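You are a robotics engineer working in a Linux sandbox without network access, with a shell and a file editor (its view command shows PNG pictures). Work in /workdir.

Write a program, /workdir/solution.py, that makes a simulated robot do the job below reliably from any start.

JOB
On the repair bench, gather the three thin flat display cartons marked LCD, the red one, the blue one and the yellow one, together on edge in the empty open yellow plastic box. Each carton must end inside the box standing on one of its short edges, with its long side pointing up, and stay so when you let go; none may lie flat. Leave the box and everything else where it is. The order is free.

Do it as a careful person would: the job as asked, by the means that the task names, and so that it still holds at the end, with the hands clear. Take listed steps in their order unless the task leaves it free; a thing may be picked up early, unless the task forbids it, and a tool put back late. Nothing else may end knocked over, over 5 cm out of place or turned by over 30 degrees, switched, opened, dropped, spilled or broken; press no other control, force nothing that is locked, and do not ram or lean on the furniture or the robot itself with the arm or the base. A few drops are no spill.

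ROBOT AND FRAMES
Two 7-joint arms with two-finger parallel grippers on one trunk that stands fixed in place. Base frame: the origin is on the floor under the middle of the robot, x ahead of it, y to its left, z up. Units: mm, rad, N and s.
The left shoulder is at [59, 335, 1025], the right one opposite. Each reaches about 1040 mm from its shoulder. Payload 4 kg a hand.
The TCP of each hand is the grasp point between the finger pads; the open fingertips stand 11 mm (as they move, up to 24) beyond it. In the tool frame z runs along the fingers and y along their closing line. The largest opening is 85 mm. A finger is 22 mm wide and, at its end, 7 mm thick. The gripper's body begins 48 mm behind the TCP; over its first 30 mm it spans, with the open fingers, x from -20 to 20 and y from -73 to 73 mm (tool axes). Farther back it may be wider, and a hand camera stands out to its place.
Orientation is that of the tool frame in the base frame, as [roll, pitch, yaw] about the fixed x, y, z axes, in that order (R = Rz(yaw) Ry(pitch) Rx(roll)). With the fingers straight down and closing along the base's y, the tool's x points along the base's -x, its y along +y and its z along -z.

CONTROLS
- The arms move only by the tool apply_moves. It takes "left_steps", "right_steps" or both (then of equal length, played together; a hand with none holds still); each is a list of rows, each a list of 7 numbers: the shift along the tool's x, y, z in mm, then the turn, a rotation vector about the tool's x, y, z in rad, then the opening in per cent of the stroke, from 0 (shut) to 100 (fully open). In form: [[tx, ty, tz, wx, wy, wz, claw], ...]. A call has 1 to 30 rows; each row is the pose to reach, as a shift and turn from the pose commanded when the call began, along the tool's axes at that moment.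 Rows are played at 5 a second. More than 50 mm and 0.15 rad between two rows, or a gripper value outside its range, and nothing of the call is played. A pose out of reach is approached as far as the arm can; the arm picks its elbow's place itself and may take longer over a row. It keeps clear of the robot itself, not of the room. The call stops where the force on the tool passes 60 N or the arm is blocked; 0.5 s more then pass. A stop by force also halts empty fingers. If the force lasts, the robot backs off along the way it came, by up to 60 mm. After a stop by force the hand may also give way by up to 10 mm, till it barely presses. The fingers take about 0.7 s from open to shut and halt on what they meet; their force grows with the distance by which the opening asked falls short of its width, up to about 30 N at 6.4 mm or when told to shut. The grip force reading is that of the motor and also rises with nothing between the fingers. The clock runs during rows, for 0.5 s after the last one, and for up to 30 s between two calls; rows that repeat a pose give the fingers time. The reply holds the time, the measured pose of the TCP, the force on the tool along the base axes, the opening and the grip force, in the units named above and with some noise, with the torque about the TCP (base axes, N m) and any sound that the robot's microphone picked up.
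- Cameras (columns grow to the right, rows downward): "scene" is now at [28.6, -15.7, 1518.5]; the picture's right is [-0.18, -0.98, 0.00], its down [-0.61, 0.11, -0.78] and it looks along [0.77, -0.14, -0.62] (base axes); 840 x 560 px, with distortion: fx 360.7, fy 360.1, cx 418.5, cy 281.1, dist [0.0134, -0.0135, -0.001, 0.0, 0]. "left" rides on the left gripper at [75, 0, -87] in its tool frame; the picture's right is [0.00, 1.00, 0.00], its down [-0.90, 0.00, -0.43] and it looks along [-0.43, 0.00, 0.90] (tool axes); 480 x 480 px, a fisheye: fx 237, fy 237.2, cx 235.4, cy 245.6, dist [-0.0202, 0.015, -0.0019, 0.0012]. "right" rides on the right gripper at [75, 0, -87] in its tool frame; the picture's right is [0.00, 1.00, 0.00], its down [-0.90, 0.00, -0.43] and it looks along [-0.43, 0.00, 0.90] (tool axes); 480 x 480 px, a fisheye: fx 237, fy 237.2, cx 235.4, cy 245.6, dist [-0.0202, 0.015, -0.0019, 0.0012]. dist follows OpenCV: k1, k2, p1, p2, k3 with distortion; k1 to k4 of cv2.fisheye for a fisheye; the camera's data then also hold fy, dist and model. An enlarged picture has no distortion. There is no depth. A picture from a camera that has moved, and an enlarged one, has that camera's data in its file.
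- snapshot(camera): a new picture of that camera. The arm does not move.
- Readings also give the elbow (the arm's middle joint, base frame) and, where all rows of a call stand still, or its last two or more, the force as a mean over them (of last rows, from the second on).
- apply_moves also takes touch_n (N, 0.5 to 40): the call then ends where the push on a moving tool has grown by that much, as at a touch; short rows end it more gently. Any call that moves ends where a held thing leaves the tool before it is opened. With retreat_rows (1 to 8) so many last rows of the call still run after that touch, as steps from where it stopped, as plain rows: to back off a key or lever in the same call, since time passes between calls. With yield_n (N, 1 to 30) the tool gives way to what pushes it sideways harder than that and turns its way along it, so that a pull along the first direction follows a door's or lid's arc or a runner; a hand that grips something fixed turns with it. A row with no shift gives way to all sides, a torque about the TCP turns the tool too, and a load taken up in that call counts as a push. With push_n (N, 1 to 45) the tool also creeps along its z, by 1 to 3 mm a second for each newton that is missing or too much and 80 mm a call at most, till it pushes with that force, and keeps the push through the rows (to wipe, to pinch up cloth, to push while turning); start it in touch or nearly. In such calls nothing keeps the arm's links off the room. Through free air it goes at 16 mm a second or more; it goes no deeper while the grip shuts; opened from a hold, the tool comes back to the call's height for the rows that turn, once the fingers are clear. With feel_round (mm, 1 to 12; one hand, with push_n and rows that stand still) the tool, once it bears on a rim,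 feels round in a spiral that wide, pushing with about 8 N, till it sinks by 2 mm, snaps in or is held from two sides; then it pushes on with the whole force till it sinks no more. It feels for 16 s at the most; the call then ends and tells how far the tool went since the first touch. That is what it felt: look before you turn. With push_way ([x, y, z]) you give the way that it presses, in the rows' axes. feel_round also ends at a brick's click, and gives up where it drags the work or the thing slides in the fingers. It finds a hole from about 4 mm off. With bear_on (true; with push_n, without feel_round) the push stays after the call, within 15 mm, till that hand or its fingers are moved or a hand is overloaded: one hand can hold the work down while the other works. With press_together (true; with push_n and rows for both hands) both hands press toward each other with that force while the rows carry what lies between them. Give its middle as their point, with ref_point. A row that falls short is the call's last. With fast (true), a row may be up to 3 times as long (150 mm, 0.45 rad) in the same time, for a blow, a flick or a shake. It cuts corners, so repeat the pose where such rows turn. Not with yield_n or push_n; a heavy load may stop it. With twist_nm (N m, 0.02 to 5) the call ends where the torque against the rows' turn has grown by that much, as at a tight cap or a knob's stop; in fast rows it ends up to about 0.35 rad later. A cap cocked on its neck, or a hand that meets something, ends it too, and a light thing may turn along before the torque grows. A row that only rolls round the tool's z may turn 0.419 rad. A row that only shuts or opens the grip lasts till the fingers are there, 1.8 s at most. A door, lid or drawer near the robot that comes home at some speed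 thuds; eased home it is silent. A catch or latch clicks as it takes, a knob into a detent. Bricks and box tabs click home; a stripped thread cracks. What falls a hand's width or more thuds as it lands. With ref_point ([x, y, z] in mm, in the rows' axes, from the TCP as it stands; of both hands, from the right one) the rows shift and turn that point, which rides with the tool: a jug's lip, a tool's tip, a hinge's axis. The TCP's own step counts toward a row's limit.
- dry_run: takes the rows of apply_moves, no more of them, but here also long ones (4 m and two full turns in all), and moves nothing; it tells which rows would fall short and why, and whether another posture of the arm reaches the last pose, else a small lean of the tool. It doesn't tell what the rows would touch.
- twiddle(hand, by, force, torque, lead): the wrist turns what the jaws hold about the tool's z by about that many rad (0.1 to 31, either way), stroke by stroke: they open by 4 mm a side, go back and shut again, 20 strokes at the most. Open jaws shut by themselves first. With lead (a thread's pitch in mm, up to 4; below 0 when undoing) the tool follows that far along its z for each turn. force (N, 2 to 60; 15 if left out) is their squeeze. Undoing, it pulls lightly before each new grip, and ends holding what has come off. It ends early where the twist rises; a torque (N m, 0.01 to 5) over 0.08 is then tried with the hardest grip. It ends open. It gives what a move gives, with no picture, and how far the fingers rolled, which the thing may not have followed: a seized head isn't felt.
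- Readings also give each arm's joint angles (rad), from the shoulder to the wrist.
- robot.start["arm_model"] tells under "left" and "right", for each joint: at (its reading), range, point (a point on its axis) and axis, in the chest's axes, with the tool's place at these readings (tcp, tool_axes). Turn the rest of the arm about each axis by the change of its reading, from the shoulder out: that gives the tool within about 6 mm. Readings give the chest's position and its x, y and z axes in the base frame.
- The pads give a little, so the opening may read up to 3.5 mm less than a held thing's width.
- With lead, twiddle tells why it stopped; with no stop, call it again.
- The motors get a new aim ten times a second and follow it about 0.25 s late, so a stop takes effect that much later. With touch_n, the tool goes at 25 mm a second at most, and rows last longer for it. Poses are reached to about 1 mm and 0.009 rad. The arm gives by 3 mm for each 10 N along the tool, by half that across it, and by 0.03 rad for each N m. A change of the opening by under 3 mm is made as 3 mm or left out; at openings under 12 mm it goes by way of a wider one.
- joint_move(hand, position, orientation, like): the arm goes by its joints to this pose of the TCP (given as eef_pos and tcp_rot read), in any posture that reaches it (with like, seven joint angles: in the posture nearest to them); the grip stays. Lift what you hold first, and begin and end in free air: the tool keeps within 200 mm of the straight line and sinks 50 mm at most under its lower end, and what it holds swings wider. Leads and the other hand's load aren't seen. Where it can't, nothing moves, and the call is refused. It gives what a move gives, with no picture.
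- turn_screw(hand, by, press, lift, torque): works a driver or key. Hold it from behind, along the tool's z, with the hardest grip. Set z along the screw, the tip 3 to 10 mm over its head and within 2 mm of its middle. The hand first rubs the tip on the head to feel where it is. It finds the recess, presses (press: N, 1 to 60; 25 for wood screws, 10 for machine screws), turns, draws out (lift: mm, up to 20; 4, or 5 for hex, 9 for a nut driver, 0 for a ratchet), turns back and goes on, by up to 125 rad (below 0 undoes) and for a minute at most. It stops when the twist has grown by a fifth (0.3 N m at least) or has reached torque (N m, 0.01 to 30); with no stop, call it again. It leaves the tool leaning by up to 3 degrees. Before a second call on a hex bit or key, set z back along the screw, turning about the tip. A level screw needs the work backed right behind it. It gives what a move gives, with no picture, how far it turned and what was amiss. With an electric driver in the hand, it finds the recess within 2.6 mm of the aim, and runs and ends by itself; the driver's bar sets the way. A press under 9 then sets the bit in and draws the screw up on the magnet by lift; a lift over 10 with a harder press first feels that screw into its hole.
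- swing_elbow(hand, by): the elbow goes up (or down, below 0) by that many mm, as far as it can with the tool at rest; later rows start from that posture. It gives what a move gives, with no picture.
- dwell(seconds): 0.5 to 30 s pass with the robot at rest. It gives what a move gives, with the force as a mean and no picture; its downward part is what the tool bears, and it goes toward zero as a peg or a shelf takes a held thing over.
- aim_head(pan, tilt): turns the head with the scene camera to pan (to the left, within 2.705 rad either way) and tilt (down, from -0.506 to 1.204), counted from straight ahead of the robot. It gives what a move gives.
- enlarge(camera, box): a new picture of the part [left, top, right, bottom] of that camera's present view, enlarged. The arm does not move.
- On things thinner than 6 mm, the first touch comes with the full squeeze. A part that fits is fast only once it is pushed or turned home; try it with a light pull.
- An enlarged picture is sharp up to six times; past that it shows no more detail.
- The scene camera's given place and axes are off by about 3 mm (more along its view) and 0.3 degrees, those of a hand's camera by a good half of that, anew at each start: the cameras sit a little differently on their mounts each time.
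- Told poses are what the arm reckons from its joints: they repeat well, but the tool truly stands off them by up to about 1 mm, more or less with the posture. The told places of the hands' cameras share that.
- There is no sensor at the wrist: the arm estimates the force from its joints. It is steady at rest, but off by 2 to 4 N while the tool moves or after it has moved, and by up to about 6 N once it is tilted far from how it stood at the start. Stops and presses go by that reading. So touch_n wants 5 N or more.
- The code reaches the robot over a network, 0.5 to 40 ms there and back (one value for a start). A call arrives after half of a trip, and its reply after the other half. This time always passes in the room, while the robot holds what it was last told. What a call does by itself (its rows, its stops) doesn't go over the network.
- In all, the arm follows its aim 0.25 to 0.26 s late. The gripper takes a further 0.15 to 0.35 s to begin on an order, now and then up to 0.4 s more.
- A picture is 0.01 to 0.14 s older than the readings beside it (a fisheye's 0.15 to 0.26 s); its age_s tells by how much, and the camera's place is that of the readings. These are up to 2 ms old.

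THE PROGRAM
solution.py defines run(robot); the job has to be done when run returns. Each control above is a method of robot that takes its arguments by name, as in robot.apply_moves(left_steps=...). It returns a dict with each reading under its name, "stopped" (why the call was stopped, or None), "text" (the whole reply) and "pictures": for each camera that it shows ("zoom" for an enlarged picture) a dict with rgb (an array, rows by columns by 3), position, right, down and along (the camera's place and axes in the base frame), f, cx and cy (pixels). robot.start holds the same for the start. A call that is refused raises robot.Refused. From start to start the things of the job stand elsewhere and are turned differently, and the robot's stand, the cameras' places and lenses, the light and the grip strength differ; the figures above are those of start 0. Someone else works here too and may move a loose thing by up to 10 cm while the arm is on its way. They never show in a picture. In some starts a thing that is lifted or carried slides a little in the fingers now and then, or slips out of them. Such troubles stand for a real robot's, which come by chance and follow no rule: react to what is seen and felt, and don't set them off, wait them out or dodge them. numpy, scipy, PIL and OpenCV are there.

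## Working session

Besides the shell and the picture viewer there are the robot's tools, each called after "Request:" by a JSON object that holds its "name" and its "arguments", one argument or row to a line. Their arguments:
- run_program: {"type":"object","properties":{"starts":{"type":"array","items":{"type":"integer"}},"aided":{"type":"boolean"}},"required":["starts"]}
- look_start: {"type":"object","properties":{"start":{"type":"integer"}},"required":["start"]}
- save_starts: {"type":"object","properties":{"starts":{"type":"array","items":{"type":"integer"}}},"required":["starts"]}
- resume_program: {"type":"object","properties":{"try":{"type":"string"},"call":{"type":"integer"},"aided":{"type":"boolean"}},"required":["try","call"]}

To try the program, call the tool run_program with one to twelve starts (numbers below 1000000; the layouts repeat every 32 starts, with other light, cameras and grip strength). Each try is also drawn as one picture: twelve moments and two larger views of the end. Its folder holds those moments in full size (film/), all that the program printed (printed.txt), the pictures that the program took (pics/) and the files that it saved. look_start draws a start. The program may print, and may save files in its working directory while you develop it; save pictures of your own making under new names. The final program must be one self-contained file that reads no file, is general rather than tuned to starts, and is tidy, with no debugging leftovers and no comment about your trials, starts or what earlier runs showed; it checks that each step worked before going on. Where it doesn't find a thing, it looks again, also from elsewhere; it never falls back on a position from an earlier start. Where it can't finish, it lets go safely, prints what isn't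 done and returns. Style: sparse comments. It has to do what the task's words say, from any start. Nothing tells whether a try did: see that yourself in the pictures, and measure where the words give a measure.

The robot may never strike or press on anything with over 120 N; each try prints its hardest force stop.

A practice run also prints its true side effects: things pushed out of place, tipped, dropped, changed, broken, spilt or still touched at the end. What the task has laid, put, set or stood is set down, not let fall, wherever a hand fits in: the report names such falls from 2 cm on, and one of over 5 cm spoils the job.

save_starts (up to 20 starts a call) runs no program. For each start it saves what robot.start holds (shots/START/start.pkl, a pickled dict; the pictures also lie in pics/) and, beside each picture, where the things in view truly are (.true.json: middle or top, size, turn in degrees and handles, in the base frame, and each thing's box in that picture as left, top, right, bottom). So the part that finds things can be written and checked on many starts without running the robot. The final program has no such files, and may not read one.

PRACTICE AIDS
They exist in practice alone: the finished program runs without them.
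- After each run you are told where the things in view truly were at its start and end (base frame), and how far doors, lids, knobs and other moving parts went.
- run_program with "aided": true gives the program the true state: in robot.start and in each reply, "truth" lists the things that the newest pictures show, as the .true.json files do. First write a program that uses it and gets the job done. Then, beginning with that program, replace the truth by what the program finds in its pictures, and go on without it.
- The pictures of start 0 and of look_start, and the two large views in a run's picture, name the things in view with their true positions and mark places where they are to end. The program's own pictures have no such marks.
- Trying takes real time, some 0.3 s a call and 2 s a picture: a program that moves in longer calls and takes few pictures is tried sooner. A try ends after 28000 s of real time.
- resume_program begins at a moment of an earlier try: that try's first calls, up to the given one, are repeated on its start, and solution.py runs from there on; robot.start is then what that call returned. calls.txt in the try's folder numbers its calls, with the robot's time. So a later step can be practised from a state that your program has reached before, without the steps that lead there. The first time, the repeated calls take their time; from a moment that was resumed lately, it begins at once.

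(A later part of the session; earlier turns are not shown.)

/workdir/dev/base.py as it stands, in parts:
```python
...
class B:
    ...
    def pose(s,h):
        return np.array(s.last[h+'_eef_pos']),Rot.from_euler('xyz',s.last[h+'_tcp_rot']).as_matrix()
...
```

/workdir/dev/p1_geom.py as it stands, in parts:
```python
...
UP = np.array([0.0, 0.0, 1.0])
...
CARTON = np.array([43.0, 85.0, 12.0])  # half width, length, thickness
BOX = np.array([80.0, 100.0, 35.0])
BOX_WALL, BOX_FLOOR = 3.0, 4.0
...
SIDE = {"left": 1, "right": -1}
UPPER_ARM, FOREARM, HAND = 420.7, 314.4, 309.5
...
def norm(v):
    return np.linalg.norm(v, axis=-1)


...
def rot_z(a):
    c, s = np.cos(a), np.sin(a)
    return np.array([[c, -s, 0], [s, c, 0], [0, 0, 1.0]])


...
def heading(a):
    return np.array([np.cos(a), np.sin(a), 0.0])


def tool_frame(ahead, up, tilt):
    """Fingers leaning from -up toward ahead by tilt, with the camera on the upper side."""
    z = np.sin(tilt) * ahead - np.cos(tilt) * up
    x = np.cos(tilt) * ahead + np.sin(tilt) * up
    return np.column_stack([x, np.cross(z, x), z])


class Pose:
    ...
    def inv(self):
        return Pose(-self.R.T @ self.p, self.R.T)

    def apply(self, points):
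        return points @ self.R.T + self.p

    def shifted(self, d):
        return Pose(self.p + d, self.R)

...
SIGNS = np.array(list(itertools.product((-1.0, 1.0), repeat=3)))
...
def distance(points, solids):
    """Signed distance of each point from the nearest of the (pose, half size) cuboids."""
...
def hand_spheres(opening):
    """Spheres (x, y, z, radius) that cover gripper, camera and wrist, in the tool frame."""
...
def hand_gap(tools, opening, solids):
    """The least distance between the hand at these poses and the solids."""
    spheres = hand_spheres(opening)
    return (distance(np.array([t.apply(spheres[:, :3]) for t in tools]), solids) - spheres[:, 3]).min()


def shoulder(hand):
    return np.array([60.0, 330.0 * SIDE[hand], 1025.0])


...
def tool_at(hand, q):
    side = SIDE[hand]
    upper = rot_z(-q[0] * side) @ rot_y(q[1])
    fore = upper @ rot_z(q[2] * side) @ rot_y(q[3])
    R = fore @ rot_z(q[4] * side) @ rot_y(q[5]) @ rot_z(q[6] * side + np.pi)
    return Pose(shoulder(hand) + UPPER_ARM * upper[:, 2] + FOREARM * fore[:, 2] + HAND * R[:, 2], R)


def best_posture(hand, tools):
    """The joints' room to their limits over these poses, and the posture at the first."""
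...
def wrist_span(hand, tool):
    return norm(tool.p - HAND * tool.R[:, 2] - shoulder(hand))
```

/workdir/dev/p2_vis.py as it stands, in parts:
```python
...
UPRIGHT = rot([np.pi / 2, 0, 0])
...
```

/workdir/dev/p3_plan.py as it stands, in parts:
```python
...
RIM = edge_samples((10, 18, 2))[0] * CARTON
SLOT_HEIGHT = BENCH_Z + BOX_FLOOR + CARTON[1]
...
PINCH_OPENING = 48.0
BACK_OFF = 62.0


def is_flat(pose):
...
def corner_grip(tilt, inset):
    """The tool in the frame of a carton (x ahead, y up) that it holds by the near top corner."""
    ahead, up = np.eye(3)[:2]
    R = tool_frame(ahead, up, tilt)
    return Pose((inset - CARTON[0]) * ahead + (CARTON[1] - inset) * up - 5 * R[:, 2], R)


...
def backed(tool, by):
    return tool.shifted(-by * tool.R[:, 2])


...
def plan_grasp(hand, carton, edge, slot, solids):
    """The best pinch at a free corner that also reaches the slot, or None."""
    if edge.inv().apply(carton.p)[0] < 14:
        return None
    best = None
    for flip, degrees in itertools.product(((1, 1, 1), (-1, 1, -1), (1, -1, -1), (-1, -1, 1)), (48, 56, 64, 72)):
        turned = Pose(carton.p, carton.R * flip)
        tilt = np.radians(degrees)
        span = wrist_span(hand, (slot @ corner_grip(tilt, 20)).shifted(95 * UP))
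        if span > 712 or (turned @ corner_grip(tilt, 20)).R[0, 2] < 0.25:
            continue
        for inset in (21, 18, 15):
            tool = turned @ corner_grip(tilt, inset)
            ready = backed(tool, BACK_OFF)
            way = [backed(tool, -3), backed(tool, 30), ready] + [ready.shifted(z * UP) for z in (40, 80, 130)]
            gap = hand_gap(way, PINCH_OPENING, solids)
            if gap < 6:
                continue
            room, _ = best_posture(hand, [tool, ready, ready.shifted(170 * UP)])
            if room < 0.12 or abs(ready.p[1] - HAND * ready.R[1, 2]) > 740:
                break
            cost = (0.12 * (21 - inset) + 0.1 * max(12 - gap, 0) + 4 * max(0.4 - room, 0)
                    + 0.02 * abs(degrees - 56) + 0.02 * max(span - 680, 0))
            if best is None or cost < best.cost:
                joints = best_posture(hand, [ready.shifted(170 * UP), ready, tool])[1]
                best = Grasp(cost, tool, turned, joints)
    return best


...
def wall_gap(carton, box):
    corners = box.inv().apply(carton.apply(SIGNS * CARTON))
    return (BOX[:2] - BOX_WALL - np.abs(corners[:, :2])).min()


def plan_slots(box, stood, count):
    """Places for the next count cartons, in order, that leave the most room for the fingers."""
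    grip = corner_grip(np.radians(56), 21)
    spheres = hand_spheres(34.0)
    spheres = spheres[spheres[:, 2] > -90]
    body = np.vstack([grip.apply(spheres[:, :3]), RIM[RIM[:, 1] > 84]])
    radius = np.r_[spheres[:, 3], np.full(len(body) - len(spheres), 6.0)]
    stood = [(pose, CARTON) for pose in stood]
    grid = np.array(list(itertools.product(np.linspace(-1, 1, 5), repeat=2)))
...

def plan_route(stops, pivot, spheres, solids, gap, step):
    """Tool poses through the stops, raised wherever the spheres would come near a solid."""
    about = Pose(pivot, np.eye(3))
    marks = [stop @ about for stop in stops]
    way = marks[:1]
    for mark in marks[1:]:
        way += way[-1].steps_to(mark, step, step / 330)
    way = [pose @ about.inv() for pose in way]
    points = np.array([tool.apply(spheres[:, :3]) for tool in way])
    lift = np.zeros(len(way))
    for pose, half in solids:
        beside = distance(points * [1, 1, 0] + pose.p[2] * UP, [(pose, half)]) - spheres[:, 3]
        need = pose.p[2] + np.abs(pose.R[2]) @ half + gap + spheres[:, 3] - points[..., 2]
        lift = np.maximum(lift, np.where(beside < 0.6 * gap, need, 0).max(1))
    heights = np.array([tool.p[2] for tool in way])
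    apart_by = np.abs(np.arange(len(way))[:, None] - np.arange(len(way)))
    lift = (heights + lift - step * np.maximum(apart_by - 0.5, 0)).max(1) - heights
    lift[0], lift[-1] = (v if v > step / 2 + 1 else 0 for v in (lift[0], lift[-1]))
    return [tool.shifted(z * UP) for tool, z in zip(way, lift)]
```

View /workdir/start0/pics/000_scene.png

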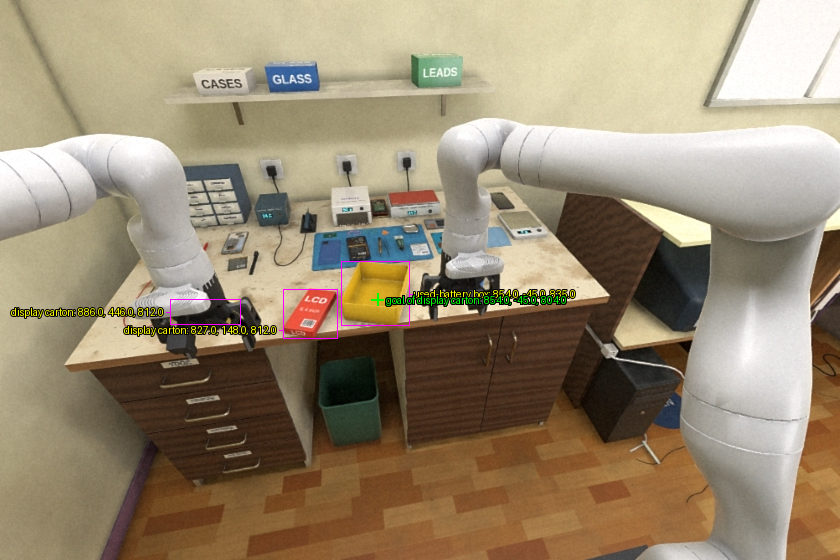

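```bash
cd /workdir; cat dev/t_vis.py dev/t_plan.py dev/t_draw.py dev/mont.py lay.py; python3 lay.py; nproc; free -g
```

```text
import pickle,time,sys
exec(open('p1_geom.py').read()+open('p2_vis.py').read())
np.set_printoptions(precision=1,suppress=True,linewidth=170)
def tp(t):
    c=t.get('centre',None)
    if c is None:c=np.array(t['top'])+[0,0,31]
    return Pose(c,rot_z(np.radians(t['yaw'])))
def err(s,t):
    a=(np.degrees(np.arctan2(s.pose.R[1,0],s.pose.R[0,0]))-t['yaw']+90)%180-90
    return '%5.1f %5.1f %4.1f (%.2f %.1f)'%(*(s.pose.p-tp(t).p)[:2],a,s.share,s.spread)
NB=np.array([[0,0,0,1.]])
M=[]
for s in range(1,13):
    D=pickle.load(open(f'../runs/005_start{s}/data.pkl','rb'))
    T=[t for t in D[0][2] if t['name'] in('display carton','dead cell box')];T.sort(key=lambda t:-t.get('centre',t.get('top'))[1])
    t0=time.time()
    v=View('scene',D[0][1],0,NB)
    e=find_edge(v,Pose([720,0,800],np.eye(3)),160)
    o1=o2='';es=''
    M.append(np.dstack([v.mask(c) for c in ('blue','yellow','red')])[100:400])
    for t,k,col,half in zip(T,(1,2,4,3),('yellow','red','yellow','blue'),(CARTON,CARTON,BOX,CARTON)):
        c=search(v,col,half,[FLAT] if half is BOX else [FLAT,ON_LONG_EDGE,UPRIGHT],(e.p[0],e.p[0]+330,-650,650),[] if half is BOX else [(tp(T[2]),BOX)])
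        ss=[fit([v],col,half,p,ON_BENCH) for p in c];b=max(ss,key=lambda s:s.share)
        o1+=err(b,t)+'%.2f |'%max([x.share for x in ss if apart(x.pose,b.pose,half)>10]+[0])
        pic=D[k][1];A=np.array([pic['right'],pic['down'],pic['along']]);R=A.T@LENS_AXES;tool=Pose(pic['position']-R@LENS,R)
        sp=hand_spheres(85);sp=sp[sp[:,0]<40];sp[:,:3]=tool.apply(sp[:,:3])
        w=View(D[k][0],pic,0,sp)
        q=fit([w],col,half,b.pose,ON_BENCH);o2+=err(q,t)+'%4.1f |'%q.forward
        e2=find_edge(w,e,20)
        es+=' None' if e2 is None else ' %.1f'%(e2.p[0]+e2.R[0,1]*b.pose.p[1])
    print(s,o1,'%.1fs'%(time.time()-t0));print('  ',o2,'edge %.1f %.2f'%(e.p[0],np.degrees(e.R[1,0])),es)
cv2.imwrite('/tmp/a.png',np.vstack([np.hstack(M[i:i+2]) for i in (0,2,4,8)])*255)
import pickle,time,sys,json,glob
exec(open('p1_geom.py').read()+open('p2_vis.py').read()+open('p3_plan.py').read())
np.set_printoptions(precision=1,suppress=True,linewidth=170)
im=np.full((2*330,6*260,3),255,np.uint8)
for k,yaw in enumerate(range(0,180,15)):
    box=Pose([840,-70,835],rot_z(np.radians(yaw)));t=time.time();S=plan_slots(box,[],3)
    g=corner_grip(np.radians(56),21)
    print(yaw,'az %.0f'%np.degrees(np.arctan2(S[0].R[1,0],S[0].R[0,0])),'wall',np.array([wall_gap(s,box) for s in S]),'hand',np.array([hand_gap([S[i]@g],34.,[(s,CARTON) for s in S[:i]]) for i in (1,2)]),'%.1fs'%(time.time()-t))
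    def px(P):return np.c_[130-(P[:,1]+70)+260*(k%6),165-(P[:,0]-840)+330*(k//6)].astype(np.int32)
    cv2.polylines(im,[cv2.convexHull(px(box.apply(SIGNS*(BOX-3))))],True,(0,160,200),2)
    for s,c in zip(S,((0,0,255),(0,160,0),(255,0,0))):cv2.fillConvexPoly(im,cv2.convexHull(px(s.apply(SIGNS*CARTON))),c)
cv2.imwrite('/tmp/a.png',im)
import pickle,time,sys
exec(open('p1_geom.py').read()+open('p2_vis.py').read())
def tp(t):
    c=t.get('centre',None)
    if c is None:c=np.array(t['top'])+[0,0,31]
    return Pose(c,rot_z(np.radians(t['yaw'])))
NB=np.array([[0,0,0,1.]]);M=[]
for s,k,j in ((5,4,2),(10,4,2),(2,2,1),(9,1,0)):
    D=pickle.load(open(f'../runs/005_start{s}/data.pkl','rb'))
    T=[t for t in D[0][2] if t['name'] in('display carton','dead cell box')];T.sort(key=lambda t:-t.get('centre',t.get('top'))[1])
    v=View('scene',D[k][1],0,NB);K=1
    im=D[k][1]['rgb'].copy();print(v.rgb[100,100]/im[100,100])
    for t,col,half in list(zip(T,('yellow','red','yellow','blue'),(CARTON,CARTON,BOX,CARTON)))[j:j+1]:
        pts,n,off,f,sc=outline_edges(v,col,half,tp(t),(),14);uv=v.project(pts)
        for a,b,ok in zip(uv,uv+n*off[:,None],f):
            cv2.circle(im,tuple(((a+.5)*K).astype(int)),1,(0,255,0),-1)
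            if ok:cv2.circle(im,tuple(((b+.5)*K).astype(int)),1,(255,0,255),-1)
    m=cv2.resize((np.dstack([v.mask(c) for c in ('red','yellow','blue')])*255).astype(np.uint8),None,fx=K,fy=K)
    M+=[np.vstack([im,m])]
cv2.imwrite('/tmp/a.png',cv2.resize(np.hstack(M)[...,::-1],None,fx=.8,fy=.8,interpolation=cv2.INTER_AREA))
import pickle,numpy as np,cv2
rows=[]
for s in (3,5,9,11,12):
    D=pickle.load(open(f'../runs/005_start{s}/data.pkl','rb'))
    ims=[cv2.resize(d[1]['rgb'],(int(d[1]['rgb'].shape[1]*260/d[1]['rgb'].shape[0]),260),interpolation=cv2.INTER_AREA) for d in D]
    r=np.hstack(ims);rows.append(cv2.resize(r,(1540,260)))
cv2.imwrite('/tmp/a.png',np.vstack(rows)[...,::-1])
def proj(c,P):
    d=P-c['position'];z=d@c['along'];return np.stack([c['cx']+c['f']*(d@c['right'])/z,c['cy']+c['f']*(d@c['down'])/z],-1)
for s in range(1,13):
    D=pickle.load(open(f'../runs/005_start{s}/data.pkl','rb'))
    T=[t for t in D[0][2] if t['name'] in('display carton','dead cell box')];T.sort(key=lambda t:-t.get('centre',t.get('top'))[1])
    for mode in (0,1):
        out=''
        for t,k in zip(T,(1,2,4,3)):
            c=D[k if mode else 0][1];hsv=cv2.cvtColor(c['rgb'],cv2.COLOR_RGB2HSV)
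            ctr=np.array(t.get('centre',t.get('top')))+[0,0,12];g=np.mgrid[-35:36:5,-35:36:5].reshape(2,-1).T
            uv=proj(c,ctr+np.c_[g,0*g[:,0]]).astype(int);v=hsv[uv[:,1],uv[:,0]].astype(int);v[:,0]=(v[:,0]*2+30)%360-30
            out+=' %3d/%3d/%3d |'%tuple(np.median(v,0))
        print(s,mode,out)
import json,glob,pickle,sys,os
for s in sorted(int(x) for x in os.listdir('shots')):
    th={}
    for f in glob.glob(f'shots/{s}/pics/*.true.json'):
        for t in json.load(open(f))['things']:
            th[(t['name'],tuple(t.get('centre',t.get('top'))))]=t
    d=pickle.load(open(f'shots/{s}/start.pkl','rb'))
    print(s,d['head pan, tilt'],d['left_eef_pos'],d['right_eef_pos'],d['chest position'])
    for k,t in sorted(th.items()):
        print('   ',k,t['size'],t['yaw'],t.get('tilt'))
0 [-0.183, 0.67] [488.2, 238.9, 1056.1] [511.7, -183.0, 1046.1] [-0.1, 0.0, 1024.9]
    ('dead cell box', (854.0, -45.0, 804.0)) [154.0, 194.0] 71.0 None
    ('display carton', (827.0, 148.0, 812.0)) [86.0, 170.0, 24.0] -111.0 0
    ('display carton', (886.0, 446.0, 812.0)) [86.0, 170.0, 24.0] -19.0 0
    ('display carton', (904.0, -350.0, 812.0)) [86.0, 170.0, 24.0] 66.0 0
    ('used-battery box', (854.0, -45.0, 835.0)) [160.0, 200.0, 70.0] 71.0 0
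1 [0.134, 0.855] [483.0, 249.4, 1069.4] [436.2, -145.4, 1047.4] [0.0, -0.1, 1024.8]
    ('dead cell box', (762.0, 8.0, 804.0)) [154.0, 194.0] -98.0 None
    ('display carton', (780.0, 200.0, 812.0)) [86.0, 170.0, 24.0] -90.0 0
    ('display carton', (799.0, -277.0, 812.0)) [86.0, 170.0, 24.0] 39.0 0
    ('display carton', (839.0, 344.0, 812.0)) [86.0, 170.0, 24.0] 57.0 0
    ('used-battery box', (762.0, 8.0, 835.0)) [160.0, 200.0, 70.0] -98.0 0
2 [0.072, 0.848] [484.3, 246.4, 1042.4] [409.5, -209.2, 1122.2] [0.0, -0.0, 1024.9]
    ('dead cell box', (864.0, -77.0, 804.0)) [154.0, 194.0] -115.0 None
    ('display carton', (789.0, 157.0, 812.0)) [86.0, 170.0, 24.0] -97.0 0
    ('display carton', (806.0, -421.0, 812.0)) [86.0, 170.0, 24.0] 30.0 0
    ('display carton', (856.0, 328.0, 812.0)) [86.0, 170.0, 24.0] 19.0 0
3 [0.171, 0.585] [482.4, 248.9, 1062.2] [418.0, -191.9, 1096.7] [0.2, -0.1, 1024.9]
    ('dead cell box', (848.0, -93.0, 804.0)) [154.0, 194.0] 96.0 None
    ('display carton', (775.0, -421.0, 812.0)) [86.0, 170.0, 24.0] 92.0 0
    ('display carton', (873.0, 415.0, 812.0)) [86.0, 170.0, 24.0] 105.0 0
    ('display carton', (900.0, 182.0, 812.0)) [86.0, 170.0, 24.0] 168.0 0
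4 [0.169, 0.852] [479.4, 255.5, 1069.7] [421.5, -184.0, 1097.6] [-0.1, -0.0, 1024.8]
    ('dead cell box', (844.0, -48.0, 804.0)) [154.0, 194.0] -76.0 None
    ('display carton', (809.0, -324.0, 812.0)) [86.0, 170.0, 24.0] -155.0 0
    ('display carton', (861.0, 382.0, 812.0)) [86.0, 170.0, 24.0] 59.0 0
    ('display carton', (862.0, 158.0, 812.0)) [86.0, 170.0, 24.0] 1.0 0
5 [-0.016, 0.552] [408.5, 210.1, 1124.3] [494.6, -224.7, 1031.9] [0.1, -0.1, 1024.8]
    ('dead cell box', (866.0, -120.0, 804.0)) [154.0, 194.0] 72.0 None
    ('display carton', (816.0, 321.0, 812.0)) [86.0, 170.0, 24.0] 149.0 0
    ('display carton', (923.0, -349.0, 812.0)) [86.0, 170.0, 24.0] 49.0 0
    ('display carton', (940.0, 80.0, 812.0)) [86.0, 170.0, 24.0] -86.0 0
    ('used-battery box', (866.0, -120.0, 835.0)) [160.0, 200.0, 70.0] 72.0 0
6 [0.188, 0.716] [505.2, 200.1, 1039.9] [435.0, -149.1, 1065.3] [0.1, -0.0, 1024.8]
    ('dead cell box', (833.0, -51.0, 804.0)) [154.0, 194.0] -153.0 None
    ('display carton', (766.0, 340.0, 812.0)) [86.0, 170.0, 24.0] -20.0 0
    ('display carton', (830.0, 150.0, 812.0)) [86.0, 170.0, 24.0] -90.0 0
    ('display carton', (849.0, -327.0, 812.0)) [86.0, 170.0, 24.0] -1.0 0
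7 [0.099, 0.913] [512.3, 180.5, 1019.0] [425.7, -171.5, 1119.4] [0.0, -0.2, 1024.9]
    ('dead cell box', (833.0, -60.0, 804.0)) [154.0, 194.0] -82.0 None
    ('display carton', (799.0, 342.0, 812.0)) [86.0, 170.0, 24.0] 24.0 0
    ('display carton', (886.0, -333.0, 812.0)) [86.0, 170.0, 24.0] 170.0 0
    ('display carton', (898.0, 178.0, 812.0)) [86.0, 170.0, 24.0] -81.0 0
    ('used-battery box', (833.0, -60.0, 835.0)) [160.0, 200.0, 70.0] -82.0 0
8 [-0.101, 0.595] [308.7, 573.8, 1117.7] [498.6, -216.1, 1060.8] [0.1, 0.1, 1024.8]
    ('dead cell box', (834.0, -68.0, 804.0)) [154.0, 194.0] -23.0 None
    ('display carton', (806.0, 173.0, 812.0)) [86.0, 170.0, 24.0] -87.0 0
    ('display carton', (872.0, 343.0, 812.0)) [86.0, 170.0, 24.0] 84.0 0
    ('display carton', (882.0, -401.0, 812.0)) [86.0, 170.0, 24.0] -128.0 0
    ('used-battery box', (834.0, -68.0, 835.0)) [160.0, 200.0, 70.0] -23.0 0
9 [0.031, 0.833] [412.4, 203.6, 1090.6] [486.4, -242.5, 1034.3] [0.1, -0.1, 1024.7]
    ('dead cell box', (806.0, -60.0, 804.0)) [154.0, 194.0] -2.0 None
    ('display carton', (830.0, -320.0, 812.0)) [86.0, 170.0, 24.0] 50.0 0
    ('display carton', (843.0, 353.0, 812.0)) [86.0, 170.0, 24.0] -68.0 0
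    ('display carton', (849.0, 116.0, 812.0)) [86.0, 170.0, 24.0] 100.0 0
    ('used-battery box', (806.0, -60.0, 835.0)) [160.0, 200.0, 70.0] -2.0 0
10 [-0.127, 0.777] [503.3, 204.7, 1028.8] [419.3, -188.9, 1079.4] [-0.2, 0.1, 1024.8]
    ('dead cell box', (803.0, -75.0, 804.0)) [154.0, 194.0] -100.0 None
    ('display carton', (830.0, -366.0, 812.0)) [86.0, 170.0, 24.0] -12.0 0
    ('display carton', (833.0, 320.0, 812.0)) [86.0, 170.0, 24.0] -27.0 0
    ('display carton', (870.0, 158.0, 812.0)) [86.0, 170.0, 24.0] -97.0 0
11 [-0.072, 0.831] [462.1, 285.9, 1041.2] [440.0, -133.5, 1104.1] [-0.1, 0.1, 1024.8]
    ('dead cell box', (745.0, -46.0, 804.0)) [154.0, 194.0] 98.0 None
    ('display carton', (722.0, 153.0, 812.0)) [86.0, 170.0, 24.0] 50.0 0
    ('display carton', (774.0, 408.0, 812.0)) [86.0, 170.0, 24.0] -139.0 0
    ('display carton', (842.0, -317.0, 812.0)) [86.0, 170.0, 24.0] 56.0 0
    ('used-battery box', (745.0, -46.0, 835.0)) [160.0, 200.0, 70.0] 98.0 0
12 [-0.01, 0.986] [310.9, 572.7, 1055.7] [480.0, -255.1, 1016.3] [0.0, 0.0, 1024.8]
    ('dead cell box', (784.0, -72.0, 804.0)) [154.0, 194.0] 113.0 None
    ('display carton', (745.0, -413.0, 812.0)) [86.0, 170.0, 24.0] 60.0 0
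    ('display carton', (755.0, 361.0, 812.0)) [86.0, 170.0, 24.0] -138.0 0
    ('display carton', (774.0, 158.0, 812.0)) [86.0, 170.0, 24.0] 173.0 0
    ('used-battery box', (784.0, -72.0, 835.0)) [160.0, 200.0, 70.0] 113.0 0
13 [-0.072, 0.866] [504.2, 201.5, 1051.2] [437.6, -142.8, 1104.3] [0.0, 0.2, 1025.0]
    ('display carton', (816.0, 406.0, 812.0)) [86.0, 170.0, 24.0] 38.0 0
    ('display carton', (946.0, -306.0, 812.0)) [86.0, 170.0, 24.0] -8.0 0
    ('display carton', (955.0, 201.0, 812.0)) [86.0, 170.0, 24.0] 175.0 0
14 [-0.161, 0.876] [438.7, 138.0, 1052.6] [429.8, -162.7, 1119.9] [-0.1, -0.0, 1024.8]
    ('dead cell box', (844.0, -111.0, 804.0)) [154.0, 194.0] 126.0 None
    ('display carton', (850.0, 265.0, 812.0)) [86.0, 170.0, 24.0] 18.0 0
    ('display carton', (864.0, -437.0, 812.0)) [86.0, 170.0, 24.0] 134.0 0
    ('display carton', (905.0, 88.0, 812.0)) [86.0, 170.0, 24.0] 99.0 0
15 [-0.087, 0.606] [483.3, 249.0, 1024.6] [501.4, -211.4, 1032.3] [0.1, 0.0, 1024.9]
    ('dead cell box', (816.0, -84.0, 804.0)) [154.0, 194.0] -100.0 None
    ('display carton', (730.0, 136.0, 812.0)) [86.0, 170.0, 24.0] -10.0 0
    ('display carton', (731.0, 381.0, 812.0)) [86.0, 170.0, 24.0] -9.0 0
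    ('display carton', (773.0, -347.0, 812.0)) [86.0, 170.0, 24.0] -83.0 0
    ('used-battery box', (816.0, -84.0, 835.0)) [160.0, 200.0, 70.0] -100.0 0
16 [0.197, 0.806] [497.4, 218.1, 1050.9] [444.3, -117.2, 1076.5] [-0.2, 0.0, 1024.8]
    ('dead cell box', (727.0, -27.0, 804.0)) [154.0, 194.0] 167.0 None
    ('display carton', (738.0, 169.0, 812.0)) [86.0, 170.0, 24.0] -95.0 0
    ('display carton', (755.0, -274.0, 812.0)) [86.0, 170.0, 24.0] -86.0 0
    ('display carton', (797.0, 325.0, 812.0)) [86.0, 170.0, 24.0] -121.0 0
    ('used-battery box', (727.0, -27.0, 835.0)) [160.0, 200.0, 70.0] 167.0 0
17 [0.246, 0.559] [436.1, 145.3, 1046.0] [512.4, -180.4, 1034.3] [-0.2, -0.1, 1025.0]
    ('dead cell box', (820.0, -77.0, 804.0)) [154.0, 194.0] 4.0 None
    ('display carton', (818.0, 424.0, 812.0)) [86.0, 170.0, 24.0] -125.0 0
    ('display carton', (837.0, 135.0, 812.0)) [86.0, 170.0, 24.0] 44.0 0
    ('display carton', (953.0, -412.0, 812.0)) [86.0, 170.0, 24.0] -93.0 0
    ('used-battery box', (820.0, -77.0, 835.0)) [160.0, 200.0, 70.0] 4.0 0
18 [0.023, 0.963] [405.4, 216.9, 1088.2] [420.1, -187.1, 1088.7] [0.1, -0.1, 1024.8]
    ('dead cell box', (807.0, -89.0, 804.0)) [154.0, 194.0] -177.0 None
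    ('display carton', (718.0, 366.0, 812.0)) [86.0, 170.0, 24.0] -20.0 0
    ('display carton', (761.0, 122.0, 812.0)) [86.0, 170.0, 24.0] 48.0 0
    ('display carton', (807.0, -390.0, 812.0)) [86.0, 170.0, 24.0] -27.0 0
19 [-0.07, 0.768] [476.6, 261.9, 1087.3] [442.7, -126.2, 1060.0] [-0.0, 0.0, 1024.9]
    ('dead cell box', (820.0, -52.0, 804.0)) [154.0, 194.0] -158.0 None
    ('display carton', (834.0, 392.0, 812.0)) [86.0, 170.0, 24.0] -64.0 0
    ('display carton', (853.0, -435.0, 812.0)) [86.0, 170.0, 24.0] -117.0 0
    ('display carton', (885.0, 246.0, 812.0)) [86.0, 170.0, 24.0] -87.0 0
20 [-0.115, 0.874] [412.3, 202.4, 1105.3] [432.6, -155.7, 1092.6] [-0.1, -0.1, 1025.1]
    ('dead cell box', (828.0, -25.0, 804.0)) [154.0, 194.0] -176.0 None
    ('display carton', (779.0, -290.0, 812.0)) [86.0, 170.0, 24.0] -63.0 0
    ('display carton', (830.0, 150.0, 812.0)) [86.0, 170.0, 24.0] -90.0 0
    ('display carton', (852.0, 421.0, 812.0)) [86.0, 170.0, 24.0] -123.0 0
21 [0.119, 0.709] [485.9, 244.1, 1062.1] [513.4, -178.7, 1045.1] [0.1, -0.1, 1024.7]
    ('dead cell box', (824.0, -55.0, 804.0)) [154.0, 194.0] 1.0 None
    ('display carton', (777.0, -248.0, 812.0)) [86.0, 170.0, 24.0] -97.0 0
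    ('display carton', (817.0, 160.0, 812.0)) [86.0, 170.0, 24.0] 82.0 0
    ('display carton', (836.0, 447.0, 812.0)) [86.0, 170.0, 24.0] -55.0 0
    ('used-battery box', (824.0, -55.0, 835.0)) [160.0, 200.0, 70.0] 1.0 0
22 [0.07, 0.543] [417.3, 193.1, 1105.2] [441.0, -130.5, 1083.4] [0.0, 0.0, 1024.8]
    ('dead cell box', (902.0, -29.0, 804.0)) [154.0, 194.0] 85.0 None
    ('display carton', (882.0, 419.0, 812.0)) [86.0, 170.0, 24.0] -71.0 0
    ('display carton', (914.0, 188.0, 812.0)) [86.0, 170.0, 24.0] -180.0 0
    ('display carton', (924.0, -276.0, 812.0)) [86.0, 170.0, 24.0] 129.0 0
23 [0.003, 0.653] [417.4, 191.2, 1106.1] [409.9, -208.8, 1123.6] [0.1, 0.1, 1024.8]
    ('dead cell box', (837.0, -58.0, 804.0)) [154.0, 194.0] 116.0 None
    ('display carton', (786.0, -288.0, 812.0)) [86.0, 170.0, 24.0] -14.0 0
    ('display carton', (792.0, 317.0, 812.0)) [86.0, 170.0, 24.0] -97.0 0
    ('display carton', (861.0, 123.0, 812.0)) [86.0, 170.0, 24.0] 88.0 0
2
               total        used        free      shared  buff/cache   available
Mem:               3           0           3           0           0           3
Swap:              0           0           0
```

```bash
cd /workdir/dev; df -h /workdir | tail -1; python3 - <<'E'
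import pickle,numpy as np
exec(open('p1_geom.py').read())
for s in (0,3,8,12,17):
    d=pickle.load(open(f'../shots/{s}/start.pkl','rb'))
    for h in ('left','right'):
        t=Pose(d[h+'_eef_pos'],Rotation.from_euler('xyz',d[h+'_tcp_rot']).as_matrix());p=d['pictures'][h]
        print(s,h,np.round(t.inv().apply(np.array(p['position'])),1),np.round(t.R.T@p['along'],3),p['f'],p['cx'],p['cy'],np.round(tool_at(h,np.array(d[h+'_joint angles'])).p-t.p,1))
    p=d['pictures']['scene'];print('  ',p['f'],p['cx'],p['cy'],p['rgb'].shape)
D=pickle.load(open('../runs/005_start1/data.pkl','rb'))
for d in D:print(d[0],d[1]['rgb'].shape,d[1]['f'],d[1]['cx'],d[1]['cy'])
print(D[0][2][:3])
for h in SIDE:
    r=Pose([520,540*SIDE[h],1090],tool_frame(heading(-.6*SIDE[h]),UP,1.35));print(best_posture(h,[r]),r.p-HAND*r.R[:,2])
E
```

```text
/dev/vda        252G  1.6G   80G   2% /
0 left [ 74.9  -0.5 -86.5] [-0.429 -0.001  0.903] 237.0 235.4 245.6 [ 8.4  0.6 -3.6]
0 right [ 75.3  -0.4 -88.3] [-0.43   0.     0.903] 237.0 235.4 245.6 [ 7.9  2.  -3.9]
   360.7 418.5 281.1 (560, 840, 3)
3 left [ 74.8  -0.2 -86.2] [-0.431 -0.001  0.902] 237.0 235.4 245.6 [ 4.4  1.9 -1.8]
3 right [ 74.8  -0.7 -88.5] [-0.431  0.     0.902] 237.0 235.4 245.6 [ 9.7  0.2 -2.9]
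   337.0 418.5 281.1 (560, 840, 3)
8 left [ 76.    0.4 -85.9] [-0.431 -0.001  0.902] 237.0 235.4 245.6 [-1.6  0.4  0.1]
8 right [ 75.7  -0.3 -88.8] [-0.431 -0.001  0.902] 237.0 235.4 245.6 [10.1  1.5 -5.1]
   437.0 418.5 281.1 (560, 840, 3)
12 left [ 75.    0.3 -86.1] [-0.43  -0.     0.903] 237.0 235.4 245.6 [-2.3  1.3  0.3]
12 right [ 74.6   0.3 -88.5] [-0.431  0.001  0.903] 237.0 235.4 245.6 [12.8  0.6 -7. ]
   361.0 418.5 281.1 (560, 840, 3)
17 left [ 75.6  -0.1 -85.5] [-0.428 -0.001  0.904] 237.0 235.4 245.6 [ 8.1 -0.4 -3.1]
17 right [ 75.8  -0.4 -88.8] [-0.429 -0.001  0.903] 237.0 235.4 245.6 [ 8.7  1.2 -4.6]
   385.6 418.5 281.1 (560, 840, 3)
scene (564, 840, 3) 799.3 417.2 293.0
left (480, 480, 3) 337.9 228.8 253.0
left (480, 480, 3) 337.9 228.8 253.0
right (480, 480, 3) 337.9 228.8 253.0
right (480, 480, 3) 337.9 228.8 253.0
[{'name': 'display carton', 'centre': [780.0, 200.0, 812.0], 'size': [86.0, 170.0, 24.0], 'yaw': -90.0, 'tilt': 0, 'foot_top_z': [800.0, 824.0]}, {'name': 'dead cell box', 'top': [762.0, 8.0, 804.0], 'size': [154.0, 194.0], 'yaw': -98.0}, {'name': 'display carton', 'centre': [799.0, -277.0, 812.0], 'size': [86.0, 170.0, 24.0], 'yaw': 39.0, 'tilt': 0, 'foot_top_z': [800.0, 824.0]}]
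(np.float64(0.695342237360739), array([-1.3140248 ,  0.56796289, -0.36103227,  1.83465776, -1.25135976,
        1.30368542,  2.33009096])) [ 270.75988599  710.51433611 1157.78256966]
(np.float64(0.695342237360739), array([-1.3140248 ,  0.56796289, -0.36103227,  1.83465776, -1.25135976,
        1.30368542,  2.33009096])) [ 270.75988599 -710.51433611 1157.78256966]
```

```bash
cd /workdir/dev; python3 - <<'E'
s=open('p3_plan.py').read()
a=s.index('def plan_slots');b=s.index('def plan_route')
new='''def plan_slots(box, stood, hands):
    """Places for the cartons that these hands will bring, with the most room for the fingers."""
    grip, low_grip = corner_grip(np.radians(56), 21), corner_grip(np.radians(64), 21)
    spheres = hand_spheres(34.0)
    spheres = spheres[spheres[:, 2] > -90]
    body = np.vstack([grip.apply(spheres[:, :3]), RIM[RIM[:, 1] > 84]])
    radius = np.r_[spheres[:, 3], np.full(len(body) - len(spheres), 6.0)]
    grid = np.array(list(itertools.product(np.linspace(-1, 1, 5), repeat=2)))

    def crowding(gap):
        return np.exp(-np.minimum(gap, 30) / 5.0)

    best = (-1e9, None)
    for azimuth in np.radians(np.arange(-28, 29, 3.5)):
        R = rot_z(azimuth) @ UPRIGHT
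        room = BOX[:2] - BOX_WALL - np.abs(box.R.T @ R)[:2] @ CARTON
        local = np.vstack([grid * (room - margin) for margin in (10, 14, 19)])
        places = box.apply(np.column_stack([local, np.zeros(len(local))])) * [1, 1, 0] + SLOT_HEIGHT * UP
        points = places[:, None] + body @ R.T
        wrists = places + R @ backed(low_grip, HAND).p + OVER_RIM * UP
        leftward = -places @ R[:, 2]
        alone = crowding((room - np.abs(local)).min(1) - 1)
        alone += crowding((distance(points, [(pose, CARTON) for pose in stood]) - radius).min(1))
        after = np.array([crowding((distance(points, [(Pose(p, R), CARTON)]) - radius).min(1)) for p in places])
        total = np.zeros(())
        for k, hand in enumerate(hands):
            # a carton should not have to pass over one that stands already
            crossed = sum(SIDE[hand] * (leftward + pose.p @ R[:, 2]) < 0 for pose in stood)
            pair = after + 0.4 * (SIDE[hand] * (leftward - leftward[:, None]) < 0)
            total = total[..., None] + alone + 0.4 * crossed + np.exp((norm(wrists - shoulder(hand)) - 720) / 8)
            for j in range(k):
                total = total + pair.reshape([len(pair) if i in (j, k) else 1 for i in range(k + 1)])
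        pick = np.unravel_index(total.argmin(), total.shape)
        merit = -5 * np.log(total[pick]) - 5 * abs(azimuth + 0.1)
        if merit > best[0]:
            best = (merit, [Pose(places[i], R) for i in pick])
    return best[1]


'''
s=s[:a]+new+s[b:]
s=s.replace("BACK_OFF = 62.0\n","BACK_OFF = 62.0\nOVER_RIM = 85.0\n").replace(".shifted(95 * UP))",".shifted(OVER_RIM * UP))")
open('p3_plan.py','w').write(s)
E
cat > t_plan.py <<'E'
import pickle,time,sys,json,glob
exec(open('p1_geom.py').read()+open('p2_vis.py').read()+open('p3_plan.py').read())
np.set_printoptions(precision=1,suppress=True,linewidth=170)
im=np.full((2*330,6*260,3),255,np.uint8)
bx,by=map(float,sys.argv[1:3]);H=['left','left','right']
for k,yaw in enumerate(range(0,180,15)):
    box=Pose([bx,by,835],rot_z(np.radians(yaw)));t=time.time();S=plan_slots(box,[],H)
    g=corner_grip(np.radians(56),21);g2=corner_grip(np.radians(64),21)
    print(yaw,'az %.0f'%np.degrees(np.arctan2(S[0].R[1,0],S[0].R[0,0])),'wall',np.array([wall_gap(s,box) for s in S]),'hand',np.array([hand_gap([S[i]@g],34.,[(s,CARTON) for s in S[:i]]) for i in (1,2)]),np.array([wrist_span(h,(s@g2).shifted(85*UP)) for h,s in zip(H,S)]),'%.1fs'%(time.time()-t))
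    def px(P):return np.c_[130-(P[:,1]-by)+260*(k%6),165-(P[:,0]-bx)+330*(k//6)].astype(np.int32)
    cv2.polylines(im,[cv2.convexHull(px(box.apply(SIGNS*(BOX-3))))],True,(0,160,200),2)
    for s,c in zip(S,((0,0,255),(0,160,0),(255,0,0))):cv2.fillConvexPoly(im,cv2.convexHull(px(s.apply(SIGNS*CARTON))),c)
cv2.imwrite('/tmp/a.png',im)
E
python3 t_plan.py 840 -70; python3 t_plan.py 900 -30
```

```text
0 az 0 wall [24. 19. 19.] hand [21.9 21.9] [646.8 588.4 521.8] 0.5s
15 az 10 wall [21.6 19.  19. ] hand [18.  17.5] [685. 624. 525.] 0.5s
30 az 14 wall [14. 14. 14.] hand [16.4 17. ] [699.2 633.4 535.5] 0.5s
45 az -14 wall [19. 14. 10.] hand [22.3 13.2] [641.5 572.2 584.2] 0.5s
60 az -28 wall [31.8 19.  14. ] hand [18.2 25.6] [612.6 562.6 609.4] 0.5s
75 az -14 wall [33.9 19.  19. ] hand [17.4 17.5] [621.5 558.1 552.2] 0.5s
90 az 0 wall [36.5 19.  19. ] hand [16.2 16.2] [652.4 584.8 512.3] 0.5s
105 az 10 wall [31.6 14.  19. ] hand [24.7 16.6] [690.3 619.6 506.7] 0.5s
120 az -4 wall [19. 10. 14.] hand [ 9.9 22.9] [663.2 616.2 533.4] 0.5s
135 az -28 wall [14. 14. 14.] hand [16.  15.8] [608.4 595.8 609.2] 0.5s
150 az -28 wall [21.8 19.  19. ] hand [20.9 20.6] [602.9 584.7 604.7] 0.5s
165 az -14 wall [21.9 19.  19. ] hand [22.3 21.8] [614.1 572.  550.9] 0.5s
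0 az 0 wall [24. 19. 19.] hand [21.9 21.9] [670.6 616.4 590.1] 0.5s
15 az 7 wall [19. 19. 19.] hand [14.8 15.3] [693.6 631.6 595.6] 0.5s
30 az -10 wall [14. 14. 10.] hand [17.2  9.3] [668.8 612.6 637.5] 0.5s
45 az -14 wall [19. 14. 10.] hand [22.3 13.2] [673.3 606.5 653.9] 0.5s
60 az -28 wall [31.8 19.  14. ] hand [18.2 25.6] [650.1 605.  679.1] 0.5s
75 az -14 wall [33.9 19.  19. ] hand [17.4 17.5] [652.2 591.9 621.9] 0.5s
90 az 0 wall [36.5 19.  19. ] hand [16.2 16.2] [676.7 609.7 581. ] 0.5s
105 az -4 wall [19. 14. 14.] hand [10.3 22.1] [687.  626.4 596.2] 0.5s
120 az -4 wall [19. 10. 14.] hand [ 9.9 22.9] [690.3 646.7 602.5] 0.5s
135 az -28 wall [14. 14. 14.] hand [16.  15.8] [645.5 639.3 679. ] 0.5s
150 az -28 wall [21.8 19.  19. ] hand [20.9 20.6] [640.5 628.7 674.6] 0.5s
165 az -14 wall [21.9 19.  19. ] hand [22.3 21.8] [644.6 608.4 620.5] 0.5s
```

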